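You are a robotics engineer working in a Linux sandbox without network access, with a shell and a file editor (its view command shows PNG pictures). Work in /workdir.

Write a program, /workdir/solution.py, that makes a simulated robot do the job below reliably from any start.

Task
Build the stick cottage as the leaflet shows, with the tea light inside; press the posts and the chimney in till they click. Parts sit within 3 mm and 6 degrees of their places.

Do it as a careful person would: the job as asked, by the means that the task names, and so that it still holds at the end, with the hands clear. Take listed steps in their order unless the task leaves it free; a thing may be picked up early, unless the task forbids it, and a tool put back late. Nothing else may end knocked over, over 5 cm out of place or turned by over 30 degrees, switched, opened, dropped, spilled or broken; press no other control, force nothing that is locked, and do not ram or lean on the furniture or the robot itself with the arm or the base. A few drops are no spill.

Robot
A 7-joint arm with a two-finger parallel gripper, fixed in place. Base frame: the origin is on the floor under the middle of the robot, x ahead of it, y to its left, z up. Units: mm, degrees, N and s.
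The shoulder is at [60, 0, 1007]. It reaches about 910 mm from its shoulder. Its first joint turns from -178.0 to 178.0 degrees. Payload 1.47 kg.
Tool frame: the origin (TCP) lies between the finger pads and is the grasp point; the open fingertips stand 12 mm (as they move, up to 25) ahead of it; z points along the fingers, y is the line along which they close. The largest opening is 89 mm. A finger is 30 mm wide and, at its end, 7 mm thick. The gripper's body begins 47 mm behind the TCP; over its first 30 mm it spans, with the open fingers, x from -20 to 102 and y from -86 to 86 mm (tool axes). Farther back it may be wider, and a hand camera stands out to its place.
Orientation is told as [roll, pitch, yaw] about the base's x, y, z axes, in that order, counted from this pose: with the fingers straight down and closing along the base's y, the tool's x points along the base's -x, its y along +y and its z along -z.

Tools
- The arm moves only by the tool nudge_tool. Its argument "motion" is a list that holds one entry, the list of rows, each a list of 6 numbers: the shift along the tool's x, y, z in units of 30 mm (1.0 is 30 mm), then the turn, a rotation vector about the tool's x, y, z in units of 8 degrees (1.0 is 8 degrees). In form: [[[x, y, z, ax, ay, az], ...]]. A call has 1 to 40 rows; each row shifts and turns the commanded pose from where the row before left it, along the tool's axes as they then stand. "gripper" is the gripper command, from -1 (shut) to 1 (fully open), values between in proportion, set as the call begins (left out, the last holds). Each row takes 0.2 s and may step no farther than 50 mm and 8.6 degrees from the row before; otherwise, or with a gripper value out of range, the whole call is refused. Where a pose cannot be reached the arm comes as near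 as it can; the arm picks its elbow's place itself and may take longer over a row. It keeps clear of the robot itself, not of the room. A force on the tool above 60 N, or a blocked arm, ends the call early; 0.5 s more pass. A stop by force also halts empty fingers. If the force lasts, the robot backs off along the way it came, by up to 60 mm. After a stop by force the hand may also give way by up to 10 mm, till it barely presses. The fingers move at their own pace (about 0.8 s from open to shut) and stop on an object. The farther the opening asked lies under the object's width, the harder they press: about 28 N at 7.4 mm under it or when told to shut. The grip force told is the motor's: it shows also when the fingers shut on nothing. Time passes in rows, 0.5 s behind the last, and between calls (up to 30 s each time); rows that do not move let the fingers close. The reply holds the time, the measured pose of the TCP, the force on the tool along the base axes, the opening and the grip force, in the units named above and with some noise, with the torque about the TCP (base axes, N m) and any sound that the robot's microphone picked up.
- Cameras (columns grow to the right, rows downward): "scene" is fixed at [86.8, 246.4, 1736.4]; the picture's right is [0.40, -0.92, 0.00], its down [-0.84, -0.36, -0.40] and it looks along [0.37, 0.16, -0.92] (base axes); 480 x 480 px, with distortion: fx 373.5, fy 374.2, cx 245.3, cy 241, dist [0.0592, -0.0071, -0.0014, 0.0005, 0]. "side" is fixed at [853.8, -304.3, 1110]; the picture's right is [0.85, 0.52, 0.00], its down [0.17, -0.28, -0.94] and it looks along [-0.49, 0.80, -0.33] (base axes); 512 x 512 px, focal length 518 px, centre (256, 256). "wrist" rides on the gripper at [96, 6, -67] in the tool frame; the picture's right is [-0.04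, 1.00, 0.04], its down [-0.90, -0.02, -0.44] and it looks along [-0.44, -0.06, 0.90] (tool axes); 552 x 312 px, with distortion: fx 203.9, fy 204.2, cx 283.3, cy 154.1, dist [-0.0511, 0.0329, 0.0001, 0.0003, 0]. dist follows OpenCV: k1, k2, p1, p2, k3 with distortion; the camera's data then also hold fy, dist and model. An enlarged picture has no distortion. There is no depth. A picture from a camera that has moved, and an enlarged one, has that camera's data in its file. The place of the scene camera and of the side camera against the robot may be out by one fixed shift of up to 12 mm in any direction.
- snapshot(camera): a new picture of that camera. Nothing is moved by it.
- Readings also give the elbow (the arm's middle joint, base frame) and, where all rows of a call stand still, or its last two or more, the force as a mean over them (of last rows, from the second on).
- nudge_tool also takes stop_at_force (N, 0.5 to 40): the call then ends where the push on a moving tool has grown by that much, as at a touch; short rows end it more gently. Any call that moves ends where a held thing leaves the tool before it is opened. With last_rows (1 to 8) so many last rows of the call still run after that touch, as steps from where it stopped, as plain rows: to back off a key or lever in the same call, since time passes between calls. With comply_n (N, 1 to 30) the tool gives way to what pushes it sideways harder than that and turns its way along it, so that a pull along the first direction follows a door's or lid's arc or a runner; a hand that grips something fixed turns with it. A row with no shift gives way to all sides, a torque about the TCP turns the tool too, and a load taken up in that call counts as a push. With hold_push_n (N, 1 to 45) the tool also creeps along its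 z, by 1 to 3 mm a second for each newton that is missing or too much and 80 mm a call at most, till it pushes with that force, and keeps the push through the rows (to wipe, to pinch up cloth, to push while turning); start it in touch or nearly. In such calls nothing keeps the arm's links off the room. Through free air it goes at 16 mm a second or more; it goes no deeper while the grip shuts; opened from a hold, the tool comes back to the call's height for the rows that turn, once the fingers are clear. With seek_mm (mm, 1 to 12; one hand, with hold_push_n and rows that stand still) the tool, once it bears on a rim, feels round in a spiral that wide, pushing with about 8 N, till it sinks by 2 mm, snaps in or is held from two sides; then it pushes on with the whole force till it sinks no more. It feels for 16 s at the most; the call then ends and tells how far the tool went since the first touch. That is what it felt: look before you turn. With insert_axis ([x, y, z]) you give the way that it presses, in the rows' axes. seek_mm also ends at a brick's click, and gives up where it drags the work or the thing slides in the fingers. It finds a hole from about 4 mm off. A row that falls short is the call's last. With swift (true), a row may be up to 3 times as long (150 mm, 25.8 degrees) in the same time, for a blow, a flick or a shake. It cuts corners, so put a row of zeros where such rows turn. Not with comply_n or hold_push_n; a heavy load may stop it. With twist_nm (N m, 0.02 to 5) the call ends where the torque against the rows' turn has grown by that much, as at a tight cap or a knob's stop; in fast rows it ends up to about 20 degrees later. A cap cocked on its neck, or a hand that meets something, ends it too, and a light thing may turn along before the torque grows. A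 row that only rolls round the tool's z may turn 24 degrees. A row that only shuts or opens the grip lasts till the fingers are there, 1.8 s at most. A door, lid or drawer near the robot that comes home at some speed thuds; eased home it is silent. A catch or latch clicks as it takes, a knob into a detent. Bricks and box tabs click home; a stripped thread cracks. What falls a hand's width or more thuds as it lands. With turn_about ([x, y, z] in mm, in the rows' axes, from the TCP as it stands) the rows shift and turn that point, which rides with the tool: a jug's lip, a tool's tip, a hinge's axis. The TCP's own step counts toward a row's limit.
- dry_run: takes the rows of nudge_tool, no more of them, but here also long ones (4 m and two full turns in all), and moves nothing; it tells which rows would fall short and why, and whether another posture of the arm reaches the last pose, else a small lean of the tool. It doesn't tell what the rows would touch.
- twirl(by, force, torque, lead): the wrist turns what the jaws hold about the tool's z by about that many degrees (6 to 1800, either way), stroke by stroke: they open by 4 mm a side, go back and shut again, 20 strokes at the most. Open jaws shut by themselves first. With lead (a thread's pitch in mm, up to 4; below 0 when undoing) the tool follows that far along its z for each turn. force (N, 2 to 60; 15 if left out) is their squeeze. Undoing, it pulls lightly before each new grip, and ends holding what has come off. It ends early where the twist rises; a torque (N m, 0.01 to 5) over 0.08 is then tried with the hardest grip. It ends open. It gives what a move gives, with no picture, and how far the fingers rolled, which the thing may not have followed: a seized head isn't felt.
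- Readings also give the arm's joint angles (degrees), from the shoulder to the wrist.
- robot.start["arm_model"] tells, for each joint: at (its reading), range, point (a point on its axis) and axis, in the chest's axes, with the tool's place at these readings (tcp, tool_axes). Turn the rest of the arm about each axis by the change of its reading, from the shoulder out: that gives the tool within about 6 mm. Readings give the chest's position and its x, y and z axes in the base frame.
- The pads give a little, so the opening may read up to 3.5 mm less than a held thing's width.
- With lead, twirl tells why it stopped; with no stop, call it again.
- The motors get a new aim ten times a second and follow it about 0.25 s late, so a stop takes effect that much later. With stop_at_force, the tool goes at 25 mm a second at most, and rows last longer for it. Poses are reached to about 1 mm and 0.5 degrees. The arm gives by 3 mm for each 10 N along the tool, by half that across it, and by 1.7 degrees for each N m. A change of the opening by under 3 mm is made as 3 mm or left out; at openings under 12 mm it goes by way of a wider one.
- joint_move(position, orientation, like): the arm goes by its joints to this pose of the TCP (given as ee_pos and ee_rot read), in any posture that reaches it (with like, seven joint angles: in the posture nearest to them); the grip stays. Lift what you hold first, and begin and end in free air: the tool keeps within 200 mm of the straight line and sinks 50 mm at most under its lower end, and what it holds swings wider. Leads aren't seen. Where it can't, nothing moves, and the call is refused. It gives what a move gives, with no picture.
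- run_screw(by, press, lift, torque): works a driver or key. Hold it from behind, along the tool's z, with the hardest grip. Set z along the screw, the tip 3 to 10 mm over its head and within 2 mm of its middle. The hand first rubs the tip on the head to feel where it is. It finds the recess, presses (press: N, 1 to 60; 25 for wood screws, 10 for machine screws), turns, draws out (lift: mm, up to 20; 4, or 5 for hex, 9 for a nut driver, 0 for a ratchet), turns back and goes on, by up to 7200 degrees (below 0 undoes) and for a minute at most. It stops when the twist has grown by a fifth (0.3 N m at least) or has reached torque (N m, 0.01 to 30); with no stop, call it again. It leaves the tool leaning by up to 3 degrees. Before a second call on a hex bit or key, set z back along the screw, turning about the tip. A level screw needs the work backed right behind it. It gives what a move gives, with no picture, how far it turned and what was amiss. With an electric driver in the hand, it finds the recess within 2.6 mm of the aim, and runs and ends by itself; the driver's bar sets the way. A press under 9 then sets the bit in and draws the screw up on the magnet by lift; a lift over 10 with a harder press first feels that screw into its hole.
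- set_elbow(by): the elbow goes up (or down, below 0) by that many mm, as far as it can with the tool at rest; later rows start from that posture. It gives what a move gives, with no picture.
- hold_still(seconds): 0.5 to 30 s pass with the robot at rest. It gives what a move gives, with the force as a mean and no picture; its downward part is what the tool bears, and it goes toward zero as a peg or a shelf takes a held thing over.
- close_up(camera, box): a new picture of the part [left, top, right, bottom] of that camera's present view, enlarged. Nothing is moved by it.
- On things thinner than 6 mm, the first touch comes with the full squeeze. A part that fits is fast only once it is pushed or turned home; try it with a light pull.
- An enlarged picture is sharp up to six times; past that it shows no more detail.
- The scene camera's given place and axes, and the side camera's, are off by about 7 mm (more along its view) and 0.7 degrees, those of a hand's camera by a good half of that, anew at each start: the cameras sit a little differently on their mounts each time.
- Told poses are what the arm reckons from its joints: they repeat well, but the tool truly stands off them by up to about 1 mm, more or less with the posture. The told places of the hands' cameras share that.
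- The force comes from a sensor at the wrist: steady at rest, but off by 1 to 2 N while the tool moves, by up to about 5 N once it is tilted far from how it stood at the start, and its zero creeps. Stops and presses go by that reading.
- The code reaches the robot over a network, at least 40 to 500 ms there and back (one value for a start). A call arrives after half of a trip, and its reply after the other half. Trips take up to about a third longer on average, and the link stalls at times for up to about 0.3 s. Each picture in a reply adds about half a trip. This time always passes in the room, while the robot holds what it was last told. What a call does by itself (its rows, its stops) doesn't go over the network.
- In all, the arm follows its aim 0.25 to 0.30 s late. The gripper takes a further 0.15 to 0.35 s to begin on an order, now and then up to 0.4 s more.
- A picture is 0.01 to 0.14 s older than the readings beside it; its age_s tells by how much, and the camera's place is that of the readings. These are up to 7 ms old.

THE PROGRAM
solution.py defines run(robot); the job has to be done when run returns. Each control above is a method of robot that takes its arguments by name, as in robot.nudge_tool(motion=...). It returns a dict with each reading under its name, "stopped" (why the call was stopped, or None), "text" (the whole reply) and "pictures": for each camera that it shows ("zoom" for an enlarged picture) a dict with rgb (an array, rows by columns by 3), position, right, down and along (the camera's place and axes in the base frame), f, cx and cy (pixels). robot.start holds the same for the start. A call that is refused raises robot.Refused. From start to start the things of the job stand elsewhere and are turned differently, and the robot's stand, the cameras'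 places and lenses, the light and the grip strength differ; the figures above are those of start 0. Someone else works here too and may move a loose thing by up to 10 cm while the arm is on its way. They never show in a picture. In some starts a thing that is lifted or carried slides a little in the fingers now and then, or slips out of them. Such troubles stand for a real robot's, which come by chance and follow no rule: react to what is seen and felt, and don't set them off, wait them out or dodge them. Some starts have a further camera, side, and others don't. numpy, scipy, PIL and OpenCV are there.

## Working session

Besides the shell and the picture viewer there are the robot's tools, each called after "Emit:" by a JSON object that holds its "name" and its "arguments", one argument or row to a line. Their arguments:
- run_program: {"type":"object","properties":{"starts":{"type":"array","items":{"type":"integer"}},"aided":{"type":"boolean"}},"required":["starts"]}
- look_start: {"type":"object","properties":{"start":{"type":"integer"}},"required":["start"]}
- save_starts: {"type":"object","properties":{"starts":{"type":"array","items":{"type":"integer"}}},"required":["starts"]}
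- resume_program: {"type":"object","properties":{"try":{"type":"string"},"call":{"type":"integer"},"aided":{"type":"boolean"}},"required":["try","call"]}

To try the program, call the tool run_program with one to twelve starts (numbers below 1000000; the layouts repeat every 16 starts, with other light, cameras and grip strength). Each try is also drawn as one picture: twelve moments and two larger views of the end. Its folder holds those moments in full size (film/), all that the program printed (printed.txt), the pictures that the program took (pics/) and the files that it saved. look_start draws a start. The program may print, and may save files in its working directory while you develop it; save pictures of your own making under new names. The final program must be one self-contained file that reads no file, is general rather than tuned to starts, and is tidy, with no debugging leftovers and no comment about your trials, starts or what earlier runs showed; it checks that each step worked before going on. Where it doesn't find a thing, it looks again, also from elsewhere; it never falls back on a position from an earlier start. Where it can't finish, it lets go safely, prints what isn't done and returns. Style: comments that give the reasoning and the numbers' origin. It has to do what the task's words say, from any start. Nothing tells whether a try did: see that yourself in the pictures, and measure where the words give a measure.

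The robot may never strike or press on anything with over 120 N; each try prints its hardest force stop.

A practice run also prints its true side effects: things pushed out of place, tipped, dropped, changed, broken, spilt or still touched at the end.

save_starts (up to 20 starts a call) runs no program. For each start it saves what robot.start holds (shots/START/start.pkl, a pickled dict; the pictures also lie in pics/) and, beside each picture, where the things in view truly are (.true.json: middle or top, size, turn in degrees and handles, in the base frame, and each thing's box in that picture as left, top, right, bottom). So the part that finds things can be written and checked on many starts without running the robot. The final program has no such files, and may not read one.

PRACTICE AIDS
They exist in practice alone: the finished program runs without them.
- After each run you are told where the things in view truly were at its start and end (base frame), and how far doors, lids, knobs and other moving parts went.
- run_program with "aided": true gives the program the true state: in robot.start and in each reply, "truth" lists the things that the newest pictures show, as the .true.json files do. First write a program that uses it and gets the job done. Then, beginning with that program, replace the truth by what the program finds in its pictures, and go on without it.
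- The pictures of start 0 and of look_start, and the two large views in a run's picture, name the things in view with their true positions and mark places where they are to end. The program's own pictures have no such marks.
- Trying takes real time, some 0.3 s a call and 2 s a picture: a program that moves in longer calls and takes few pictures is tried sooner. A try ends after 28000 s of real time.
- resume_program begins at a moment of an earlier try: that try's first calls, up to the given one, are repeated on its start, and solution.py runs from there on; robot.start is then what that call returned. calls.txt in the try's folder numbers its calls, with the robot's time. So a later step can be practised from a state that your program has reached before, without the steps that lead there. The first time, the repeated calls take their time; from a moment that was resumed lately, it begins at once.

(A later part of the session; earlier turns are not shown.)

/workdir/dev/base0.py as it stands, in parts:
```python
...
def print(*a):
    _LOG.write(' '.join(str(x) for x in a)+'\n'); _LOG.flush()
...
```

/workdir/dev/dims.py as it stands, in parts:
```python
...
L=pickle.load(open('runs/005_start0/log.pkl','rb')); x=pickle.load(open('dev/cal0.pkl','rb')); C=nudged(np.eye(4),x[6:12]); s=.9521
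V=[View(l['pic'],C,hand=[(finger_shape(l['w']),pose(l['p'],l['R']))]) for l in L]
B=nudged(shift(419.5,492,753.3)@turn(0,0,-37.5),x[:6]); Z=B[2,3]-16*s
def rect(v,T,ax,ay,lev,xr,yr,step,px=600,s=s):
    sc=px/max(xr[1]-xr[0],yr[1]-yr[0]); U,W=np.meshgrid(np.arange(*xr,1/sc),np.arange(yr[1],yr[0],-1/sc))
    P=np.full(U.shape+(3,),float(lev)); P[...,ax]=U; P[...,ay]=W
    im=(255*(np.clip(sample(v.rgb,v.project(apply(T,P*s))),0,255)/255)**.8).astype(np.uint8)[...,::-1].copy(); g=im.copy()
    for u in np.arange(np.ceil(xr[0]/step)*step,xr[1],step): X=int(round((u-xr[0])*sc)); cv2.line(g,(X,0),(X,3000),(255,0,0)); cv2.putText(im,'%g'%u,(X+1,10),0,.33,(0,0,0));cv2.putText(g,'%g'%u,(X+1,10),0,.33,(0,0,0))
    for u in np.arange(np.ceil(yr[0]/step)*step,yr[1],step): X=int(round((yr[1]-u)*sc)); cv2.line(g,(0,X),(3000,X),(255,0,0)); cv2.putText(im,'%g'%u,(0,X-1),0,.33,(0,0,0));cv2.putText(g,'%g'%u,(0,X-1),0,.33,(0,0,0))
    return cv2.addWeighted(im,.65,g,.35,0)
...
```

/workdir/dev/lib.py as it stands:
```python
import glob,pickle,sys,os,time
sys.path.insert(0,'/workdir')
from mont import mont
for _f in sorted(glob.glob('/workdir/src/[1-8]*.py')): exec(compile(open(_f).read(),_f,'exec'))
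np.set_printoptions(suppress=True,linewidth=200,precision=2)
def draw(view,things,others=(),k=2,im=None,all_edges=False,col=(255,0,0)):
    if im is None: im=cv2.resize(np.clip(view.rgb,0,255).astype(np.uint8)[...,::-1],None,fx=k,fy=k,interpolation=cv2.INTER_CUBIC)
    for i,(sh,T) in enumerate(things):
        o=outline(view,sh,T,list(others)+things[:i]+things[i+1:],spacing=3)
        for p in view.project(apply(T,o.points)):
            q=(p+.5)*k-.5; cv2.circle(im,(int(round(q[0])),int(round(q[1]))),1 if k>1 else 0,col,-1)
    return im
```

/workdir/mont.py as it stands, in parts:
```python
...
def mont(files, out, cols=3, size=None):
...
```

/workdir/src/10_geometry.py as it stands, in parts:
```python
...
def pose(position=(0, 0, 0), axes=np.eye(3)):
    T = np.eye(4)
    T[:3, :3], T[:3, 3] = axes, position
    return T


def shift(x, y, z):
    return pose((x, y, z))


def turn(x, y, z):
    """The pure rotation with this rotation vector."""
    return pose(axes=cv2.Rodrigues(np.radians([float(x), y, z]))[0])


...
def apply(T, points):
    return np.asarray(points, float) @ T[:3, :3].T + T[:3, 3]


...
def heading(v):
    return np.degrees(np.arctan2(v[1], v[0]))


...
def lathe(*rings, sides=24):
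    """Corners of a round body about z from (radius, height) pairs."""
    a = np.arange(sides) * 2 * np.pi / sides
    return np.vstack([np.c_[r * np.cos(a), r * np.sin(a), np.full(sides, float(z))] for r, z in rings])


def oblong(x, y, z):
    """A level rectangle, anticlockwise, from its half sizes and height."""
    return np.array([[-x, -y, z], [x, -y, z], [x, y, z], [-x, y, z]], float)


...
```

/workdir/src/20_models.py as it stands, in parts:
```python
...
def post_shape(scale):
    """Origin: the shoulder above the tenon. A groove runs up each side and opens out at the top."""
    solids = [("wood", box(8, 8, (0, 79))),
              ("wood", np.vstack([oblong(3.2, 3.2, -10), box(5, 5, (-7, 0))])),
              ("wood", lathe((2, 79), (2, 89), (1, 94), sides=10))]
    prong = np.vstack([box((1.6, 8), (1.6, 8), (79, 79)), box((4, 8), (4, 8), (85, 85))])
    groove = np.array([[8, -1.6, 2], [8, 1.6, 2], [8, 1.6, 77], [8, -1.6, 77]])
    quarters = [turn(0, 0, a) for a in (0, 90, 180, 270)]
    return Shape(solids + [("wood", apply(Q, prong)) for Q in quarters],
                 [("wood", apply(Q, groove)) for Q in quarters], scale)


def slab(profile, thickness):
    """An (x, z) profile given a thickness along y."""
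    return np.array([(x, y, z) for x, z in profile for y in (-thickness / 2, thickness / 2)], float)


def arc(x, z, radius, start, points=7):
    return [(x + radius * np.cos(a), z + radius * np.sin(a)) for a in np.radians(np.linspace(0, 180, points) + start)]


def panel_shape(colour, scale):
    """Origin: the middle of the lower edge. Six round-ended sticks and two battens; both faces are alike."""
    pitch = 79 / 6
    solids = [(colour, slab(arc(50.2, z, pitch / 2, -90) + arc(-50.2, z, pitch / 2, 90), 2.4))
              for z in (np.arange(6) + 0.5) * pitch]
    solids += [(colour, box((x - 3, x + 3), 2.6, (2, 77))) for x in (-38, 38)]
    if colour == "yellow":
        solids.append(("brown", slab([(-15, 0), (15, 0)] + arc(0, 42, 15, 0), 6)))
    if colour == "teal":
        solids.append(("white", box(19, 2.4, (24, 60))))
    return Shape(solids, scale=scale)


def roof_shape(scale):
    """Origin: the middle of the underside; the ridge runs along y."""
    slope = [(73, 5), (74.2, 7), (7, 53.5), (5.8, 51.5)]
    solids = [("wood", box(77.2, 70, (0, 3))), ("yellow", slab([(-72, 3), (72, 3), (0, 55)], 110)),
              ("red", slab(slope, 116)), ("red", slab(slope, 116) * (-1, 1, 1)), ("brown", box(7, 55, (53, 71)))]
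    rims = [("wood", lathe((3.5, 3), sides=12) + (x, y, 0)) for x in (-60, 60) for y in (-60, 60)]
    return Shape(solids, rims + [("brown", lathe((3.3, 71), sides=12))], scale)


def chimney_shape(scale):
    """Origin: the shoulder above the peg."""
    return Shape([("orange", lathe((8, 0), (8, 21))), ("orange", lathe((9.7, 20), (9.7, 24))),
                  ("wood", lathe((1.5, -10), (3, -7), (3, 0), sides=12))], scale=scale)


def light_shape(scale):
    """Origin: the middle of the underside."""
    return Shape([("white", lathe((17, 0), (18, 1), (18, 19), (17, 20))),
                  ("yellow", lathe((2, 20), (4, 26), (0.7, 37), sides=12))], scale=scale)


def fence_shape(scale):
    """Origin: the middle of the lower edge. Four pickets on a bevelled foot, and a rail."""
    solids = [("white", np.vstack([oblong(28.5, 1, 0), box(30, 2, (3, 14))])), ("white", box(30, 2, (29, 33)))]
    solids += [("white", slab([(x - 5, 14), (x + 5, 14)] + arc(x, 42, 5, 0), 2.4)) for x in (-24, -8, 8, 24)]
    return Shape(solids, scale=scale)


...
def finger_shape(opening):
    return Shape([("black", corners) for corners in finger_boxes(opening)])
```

View /workdir/v/a.png

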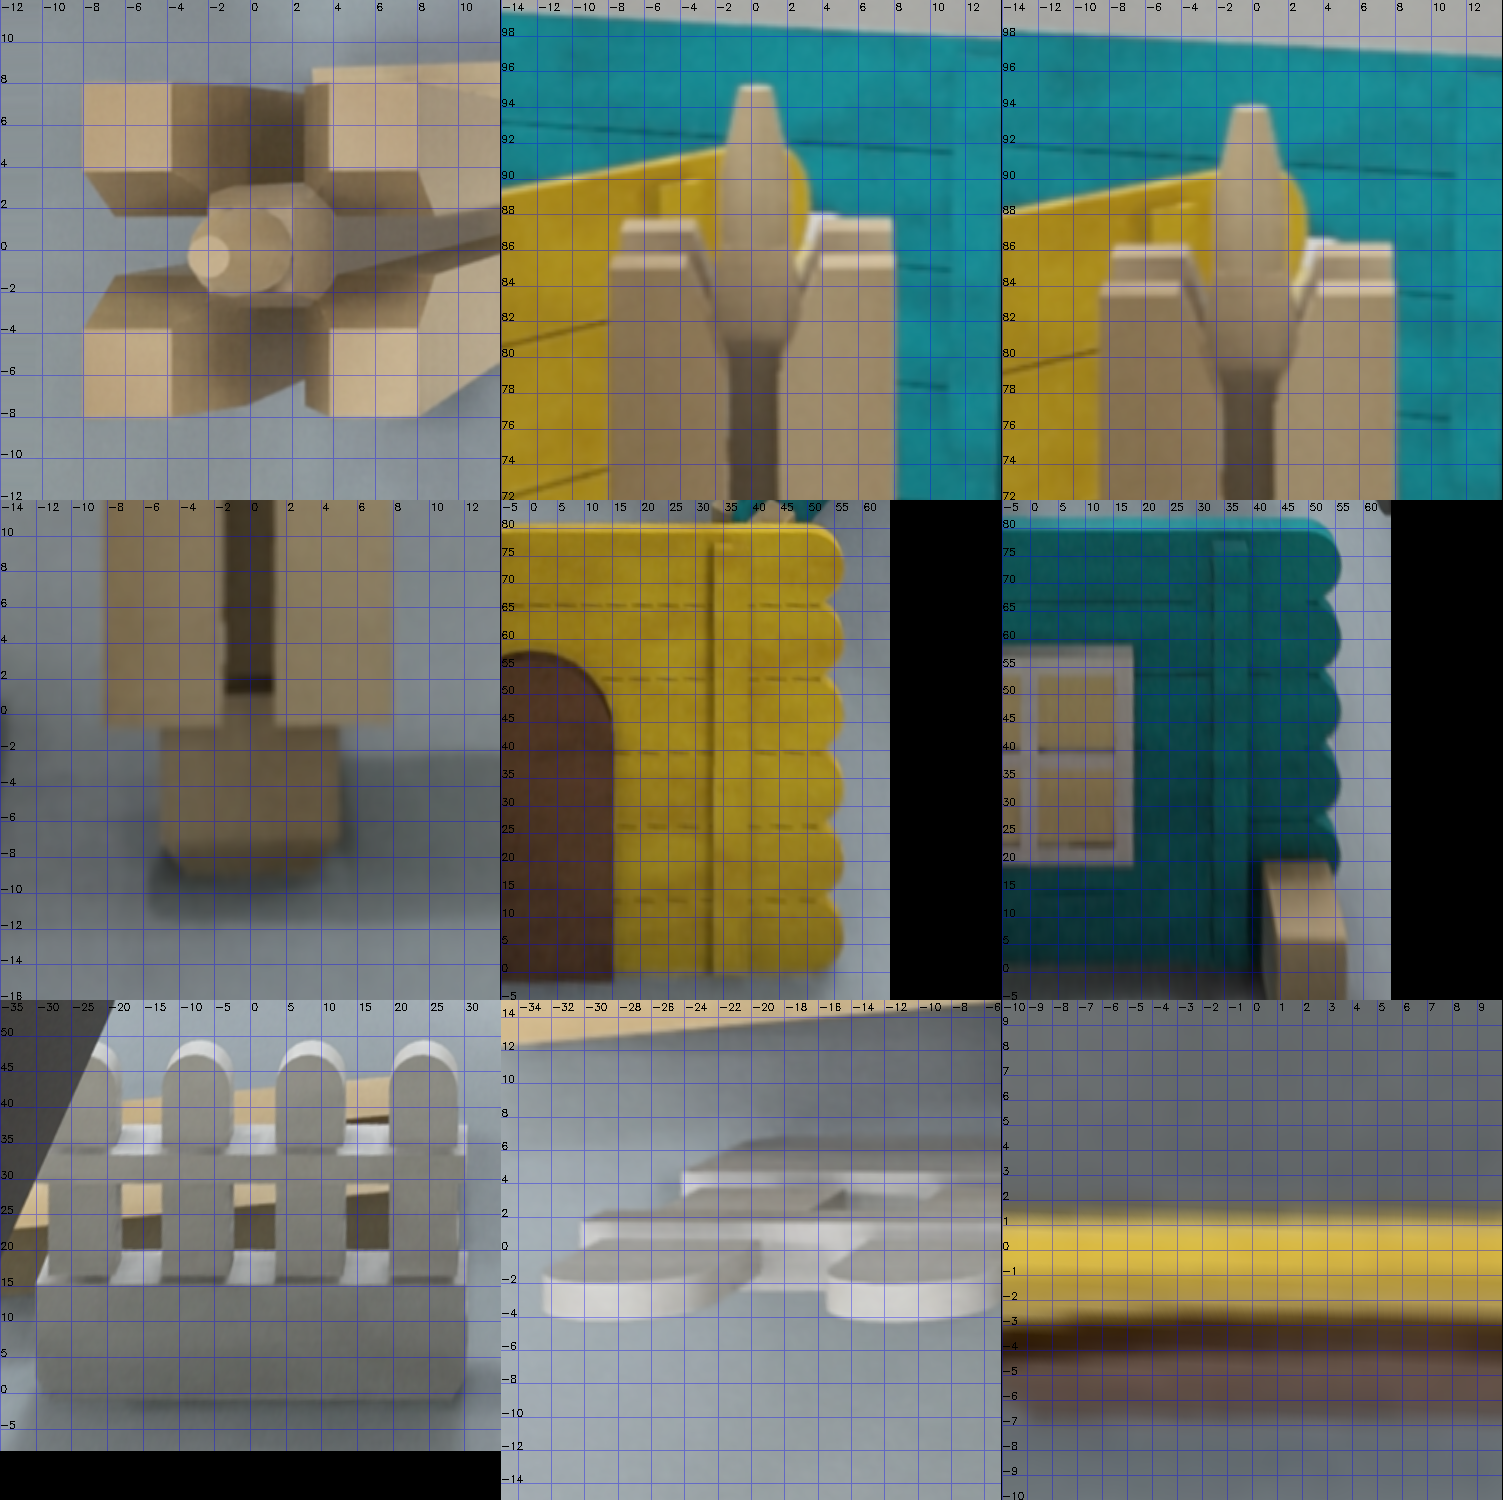

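View /workdir/v/b.png

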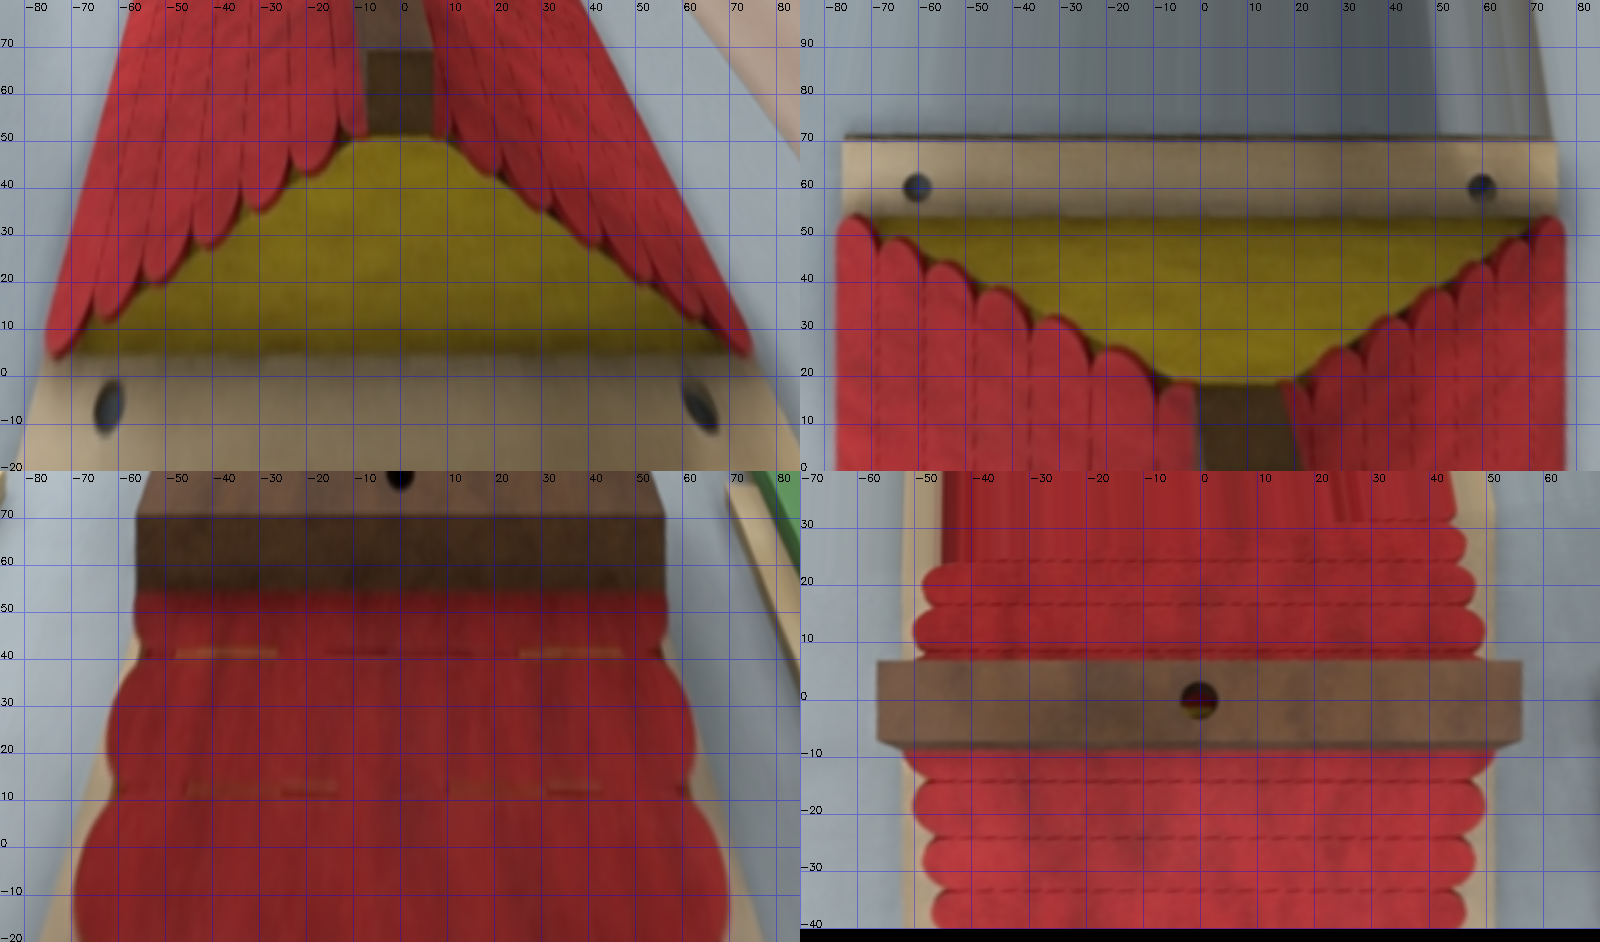

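```bash
cd /workdir; python3 - <<'E'
s=open('src/20_models.py').read()
for a,b in [("oblong(3.2, 3.2, -10), box(5, 5, (-7, 0))","oblong(3.8, 3.8, -10), box(5, 5, (-7.6, 0))"),
("(2, 79), (2, 89), (1, 94)","(2.6, 79), (1.8, 90), (0.9, 94)"),
("box((1.6, 8), (1.6, 8), (79, 79)), box((4, 8), (4, 8), (85, 85))","box((1.5, 8), (1.5, 8), (79, 79)), box((3.8, 8), (3.8, 8), (85, 85))"),
("[[8, -1.6, 2], [8, 1.6, 2], [8, 1.6, 77], [8, -1.6, 77]]","[[8, -1.5, 2], [8, 1.5, 2], [8, 1.5, 77], [8, -1.5, 77]]"),
("pitch = 79 / 6\n    solids = [(colour, slab(arc(50.2, z, pitch / 2, -90) + arc(-50.2, z, pitch / 2, 90), 2.4))\n              for z in (np.arange(6) + 0.5) * pitch]","solids = [(colour, stick(row)) for row in range(6)]"),
("2.6, (2, 77))) for x in (-38, 38)","2.6, (0, 76))) for x in (-36, 36)"),
("box(19, 2.4, (24, 60))","box(18.7, 2.2, (20.5, 58))"),
('''def panel_shape(''','''def stick(row):
    """A round-ended craft stick, 113.2 x 13.2 x 2.4, lying along x in that row of a stack."""
    z = 13.2 * (row + 0.5)
    return slab(arc(50, z, 6.6, -90) + arc(-50, z, 6.6, 90), 2.4)


def panel_shape('''),
('''    slope = [(73, 5), (74.2, 7), (7, 53.5), (5.8, 51.5)]
    solids = [("wood", box(77.2, 70, (0, 3))), ("yellow", slab([(-72, 3), (72, 3), (0, 55)], 110)),
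              ("red", slab(slope, 116)), ("red", slab(slope, 116) * (-1, 1, 1)), ("brown", box(7, 55, (53, 71)))]
    rims = [("wood", lathe((3.5, 3)''','''    solids = [("wood", box(76, 70, (0, 3))), ("yellow", slab([(-75, 3), (75, 3), (0, 55.5)], 108)),
              ("brown", box(7, 56, (52, 71)))]
    slope = shift(76, 0, 3) @ turn(0, -55, 0) @ shift(1.1, 0, 0) @ turn(0, 0, 90)
    solids += [("red", apply(slope, stick(row)) * (side, 1, 1)) for row in range(7) for side in (-1, 1)]
    rims = [("wood", lathe((3, 3)'''),
("oblong(28.5, 1, 0), box(30, 2, (3, 14))])), (\"white\", box(30, 2, (29, 33)))","oblong(29, 1, 0), box(30, 2, (2.5, 15))])), (\"white\", box(30, 2, (29.5, 33.5)))"),
]:
    assert a in s,a
    s=s.replace(a,b)
open('src/20_models.py','w').write(s)
E
cat > dev/dims2.py <<'E'
__name__='x'
exec(open('/workdir/dev/dims.py').read())
best=None
for az in range(0,360,20):
    T=shift(659,131,746)@turn(0,0,az)@turn(0,90,0)@shift(0,0,-7*s)
    T,q=fit(chimney_shape(s),T,[V[36],V[37],V[38]],reaches=(3,2,1,.6))
    if best is None or q>best[0]: best=q,T
ch=best[1]; print(best[0],ch[:3,2],apply(ch,[0,0,7*s])); best=None
for az in range(0,360,40):
    T=shift(206,426,752)@turn(0,0,az)@turn(0,26,0)@shift(0,0,-18.5*s)
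    T,q=fit(light_shape(s),T,[V[39],V[40],V[19]],reaches=(3,2,1,.6))
    if best is None or q>best[0]: best=q,T
te=best[1]; print(best[0],te[:3,2],apply(te,[0,0,18.5*s]))
def face(T,v): return T@turn(0,0,heading(apply(inv(T),v.eye))+90)
K=B@shift(0,-20*s,-16*s)
H=pose(L[10]['p'],L[10]['R']); H2=pose(L[12]['p'],L[12]['R'])
for i in range(7,13):
    v=V[i]; (sh,H_),=v.hand; v.hand=[]; T,q=fit(sh,H_,[v],slack=(2,2,2,.01,.01,.01),reaches=(2,1,.6)); print(L[i]['w'],(inv(H_)@T)[:3,3],q)
mont([draw(V[36],[(chimney_shape(s),ch)],k=1),draw(V[37],[(chimney_shape(s),ch)],k=1),draw(V[39],[(light_shape(s),te)],k=1),draw(V[40],[(light_shape(s),te)],k=1),draw(V[10],[(finger_shape(L[10]['w']),H)],k=1,col=(0,0,255)),draw(V[32],[(roof_shape(s),roof)],k=1)],'v/a.png',3)
mont([rect(V[26],K,0,1,20,(-400,-230),(-30,40),10,800),rect(V[22],K,0,1,12,(-380,-260),(-145,-90),10,800),rect(V[35],K,0,1,10,(310,410),(-20,25),10,800),rect(V[30],K,0,1,10,(230,410),(-140,-60),10,800),rect(V[41],K,0,1,0,(-460,460),(-200,200),40,800),rect(V[2],K,0,1,6,(-130,130),(-120,30),10,600)],'v/b.png',2)
print([(apply(inv(K),T[:3,3])/s) for T in (post,win)])
E
python3 dev/dims2.py
```

```text
[17, 18, 19, 20] [220.72 482.44 749.28] [   0.08   -0.28 -129.44] 0.70
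[21, 22, 23, 24, 26] [ 56.37 604.95 747.38] [ -0.07   0.01 144.54] 0.85
[25, 26, 27] [140.12 663.86 737.85] [  0.26  -0.37 -88.27] 0.61
[29, 26] [257.02 592.7  737.85] [ -0.3   -0.77 -36.77] 0.65
[30, 31, 32, 33] [586.06 391.91 737.82] [ 0.05 -0.1  55.88] 0.89
[34, 35, 32] [694.7  295.57 737.86] [  0.03   0.07 137.32] 0.62
0.7595249534689335 [ 0.51 -0.86 -0.04] [658.99 132.15 745.42]
0.6009459062469286 [-0.27 -0.32  0.91] [206.12 426.75 751.38]
89.0 [ 0.56 -0.3  -1.02] 0.6714192538489313
66.9 [ 0.73 -0.26 -1.16] 0.6322565776086202
44.2 [ 0.62 -0.27 -0.66] 0.5233331798027593
26.9 [ 1.45 -0.26 -0.8 ] 0.460539933955787
12.8 [ 1.85 -0.16 -0.17] 0.4521783615603591
0.0 [-1.59 -0.25 -0.18] 0.3654697420741988
[array([-159.49, -114.76,   11.7 ]), array([-199.67,    0.36,   -0.21])]
```

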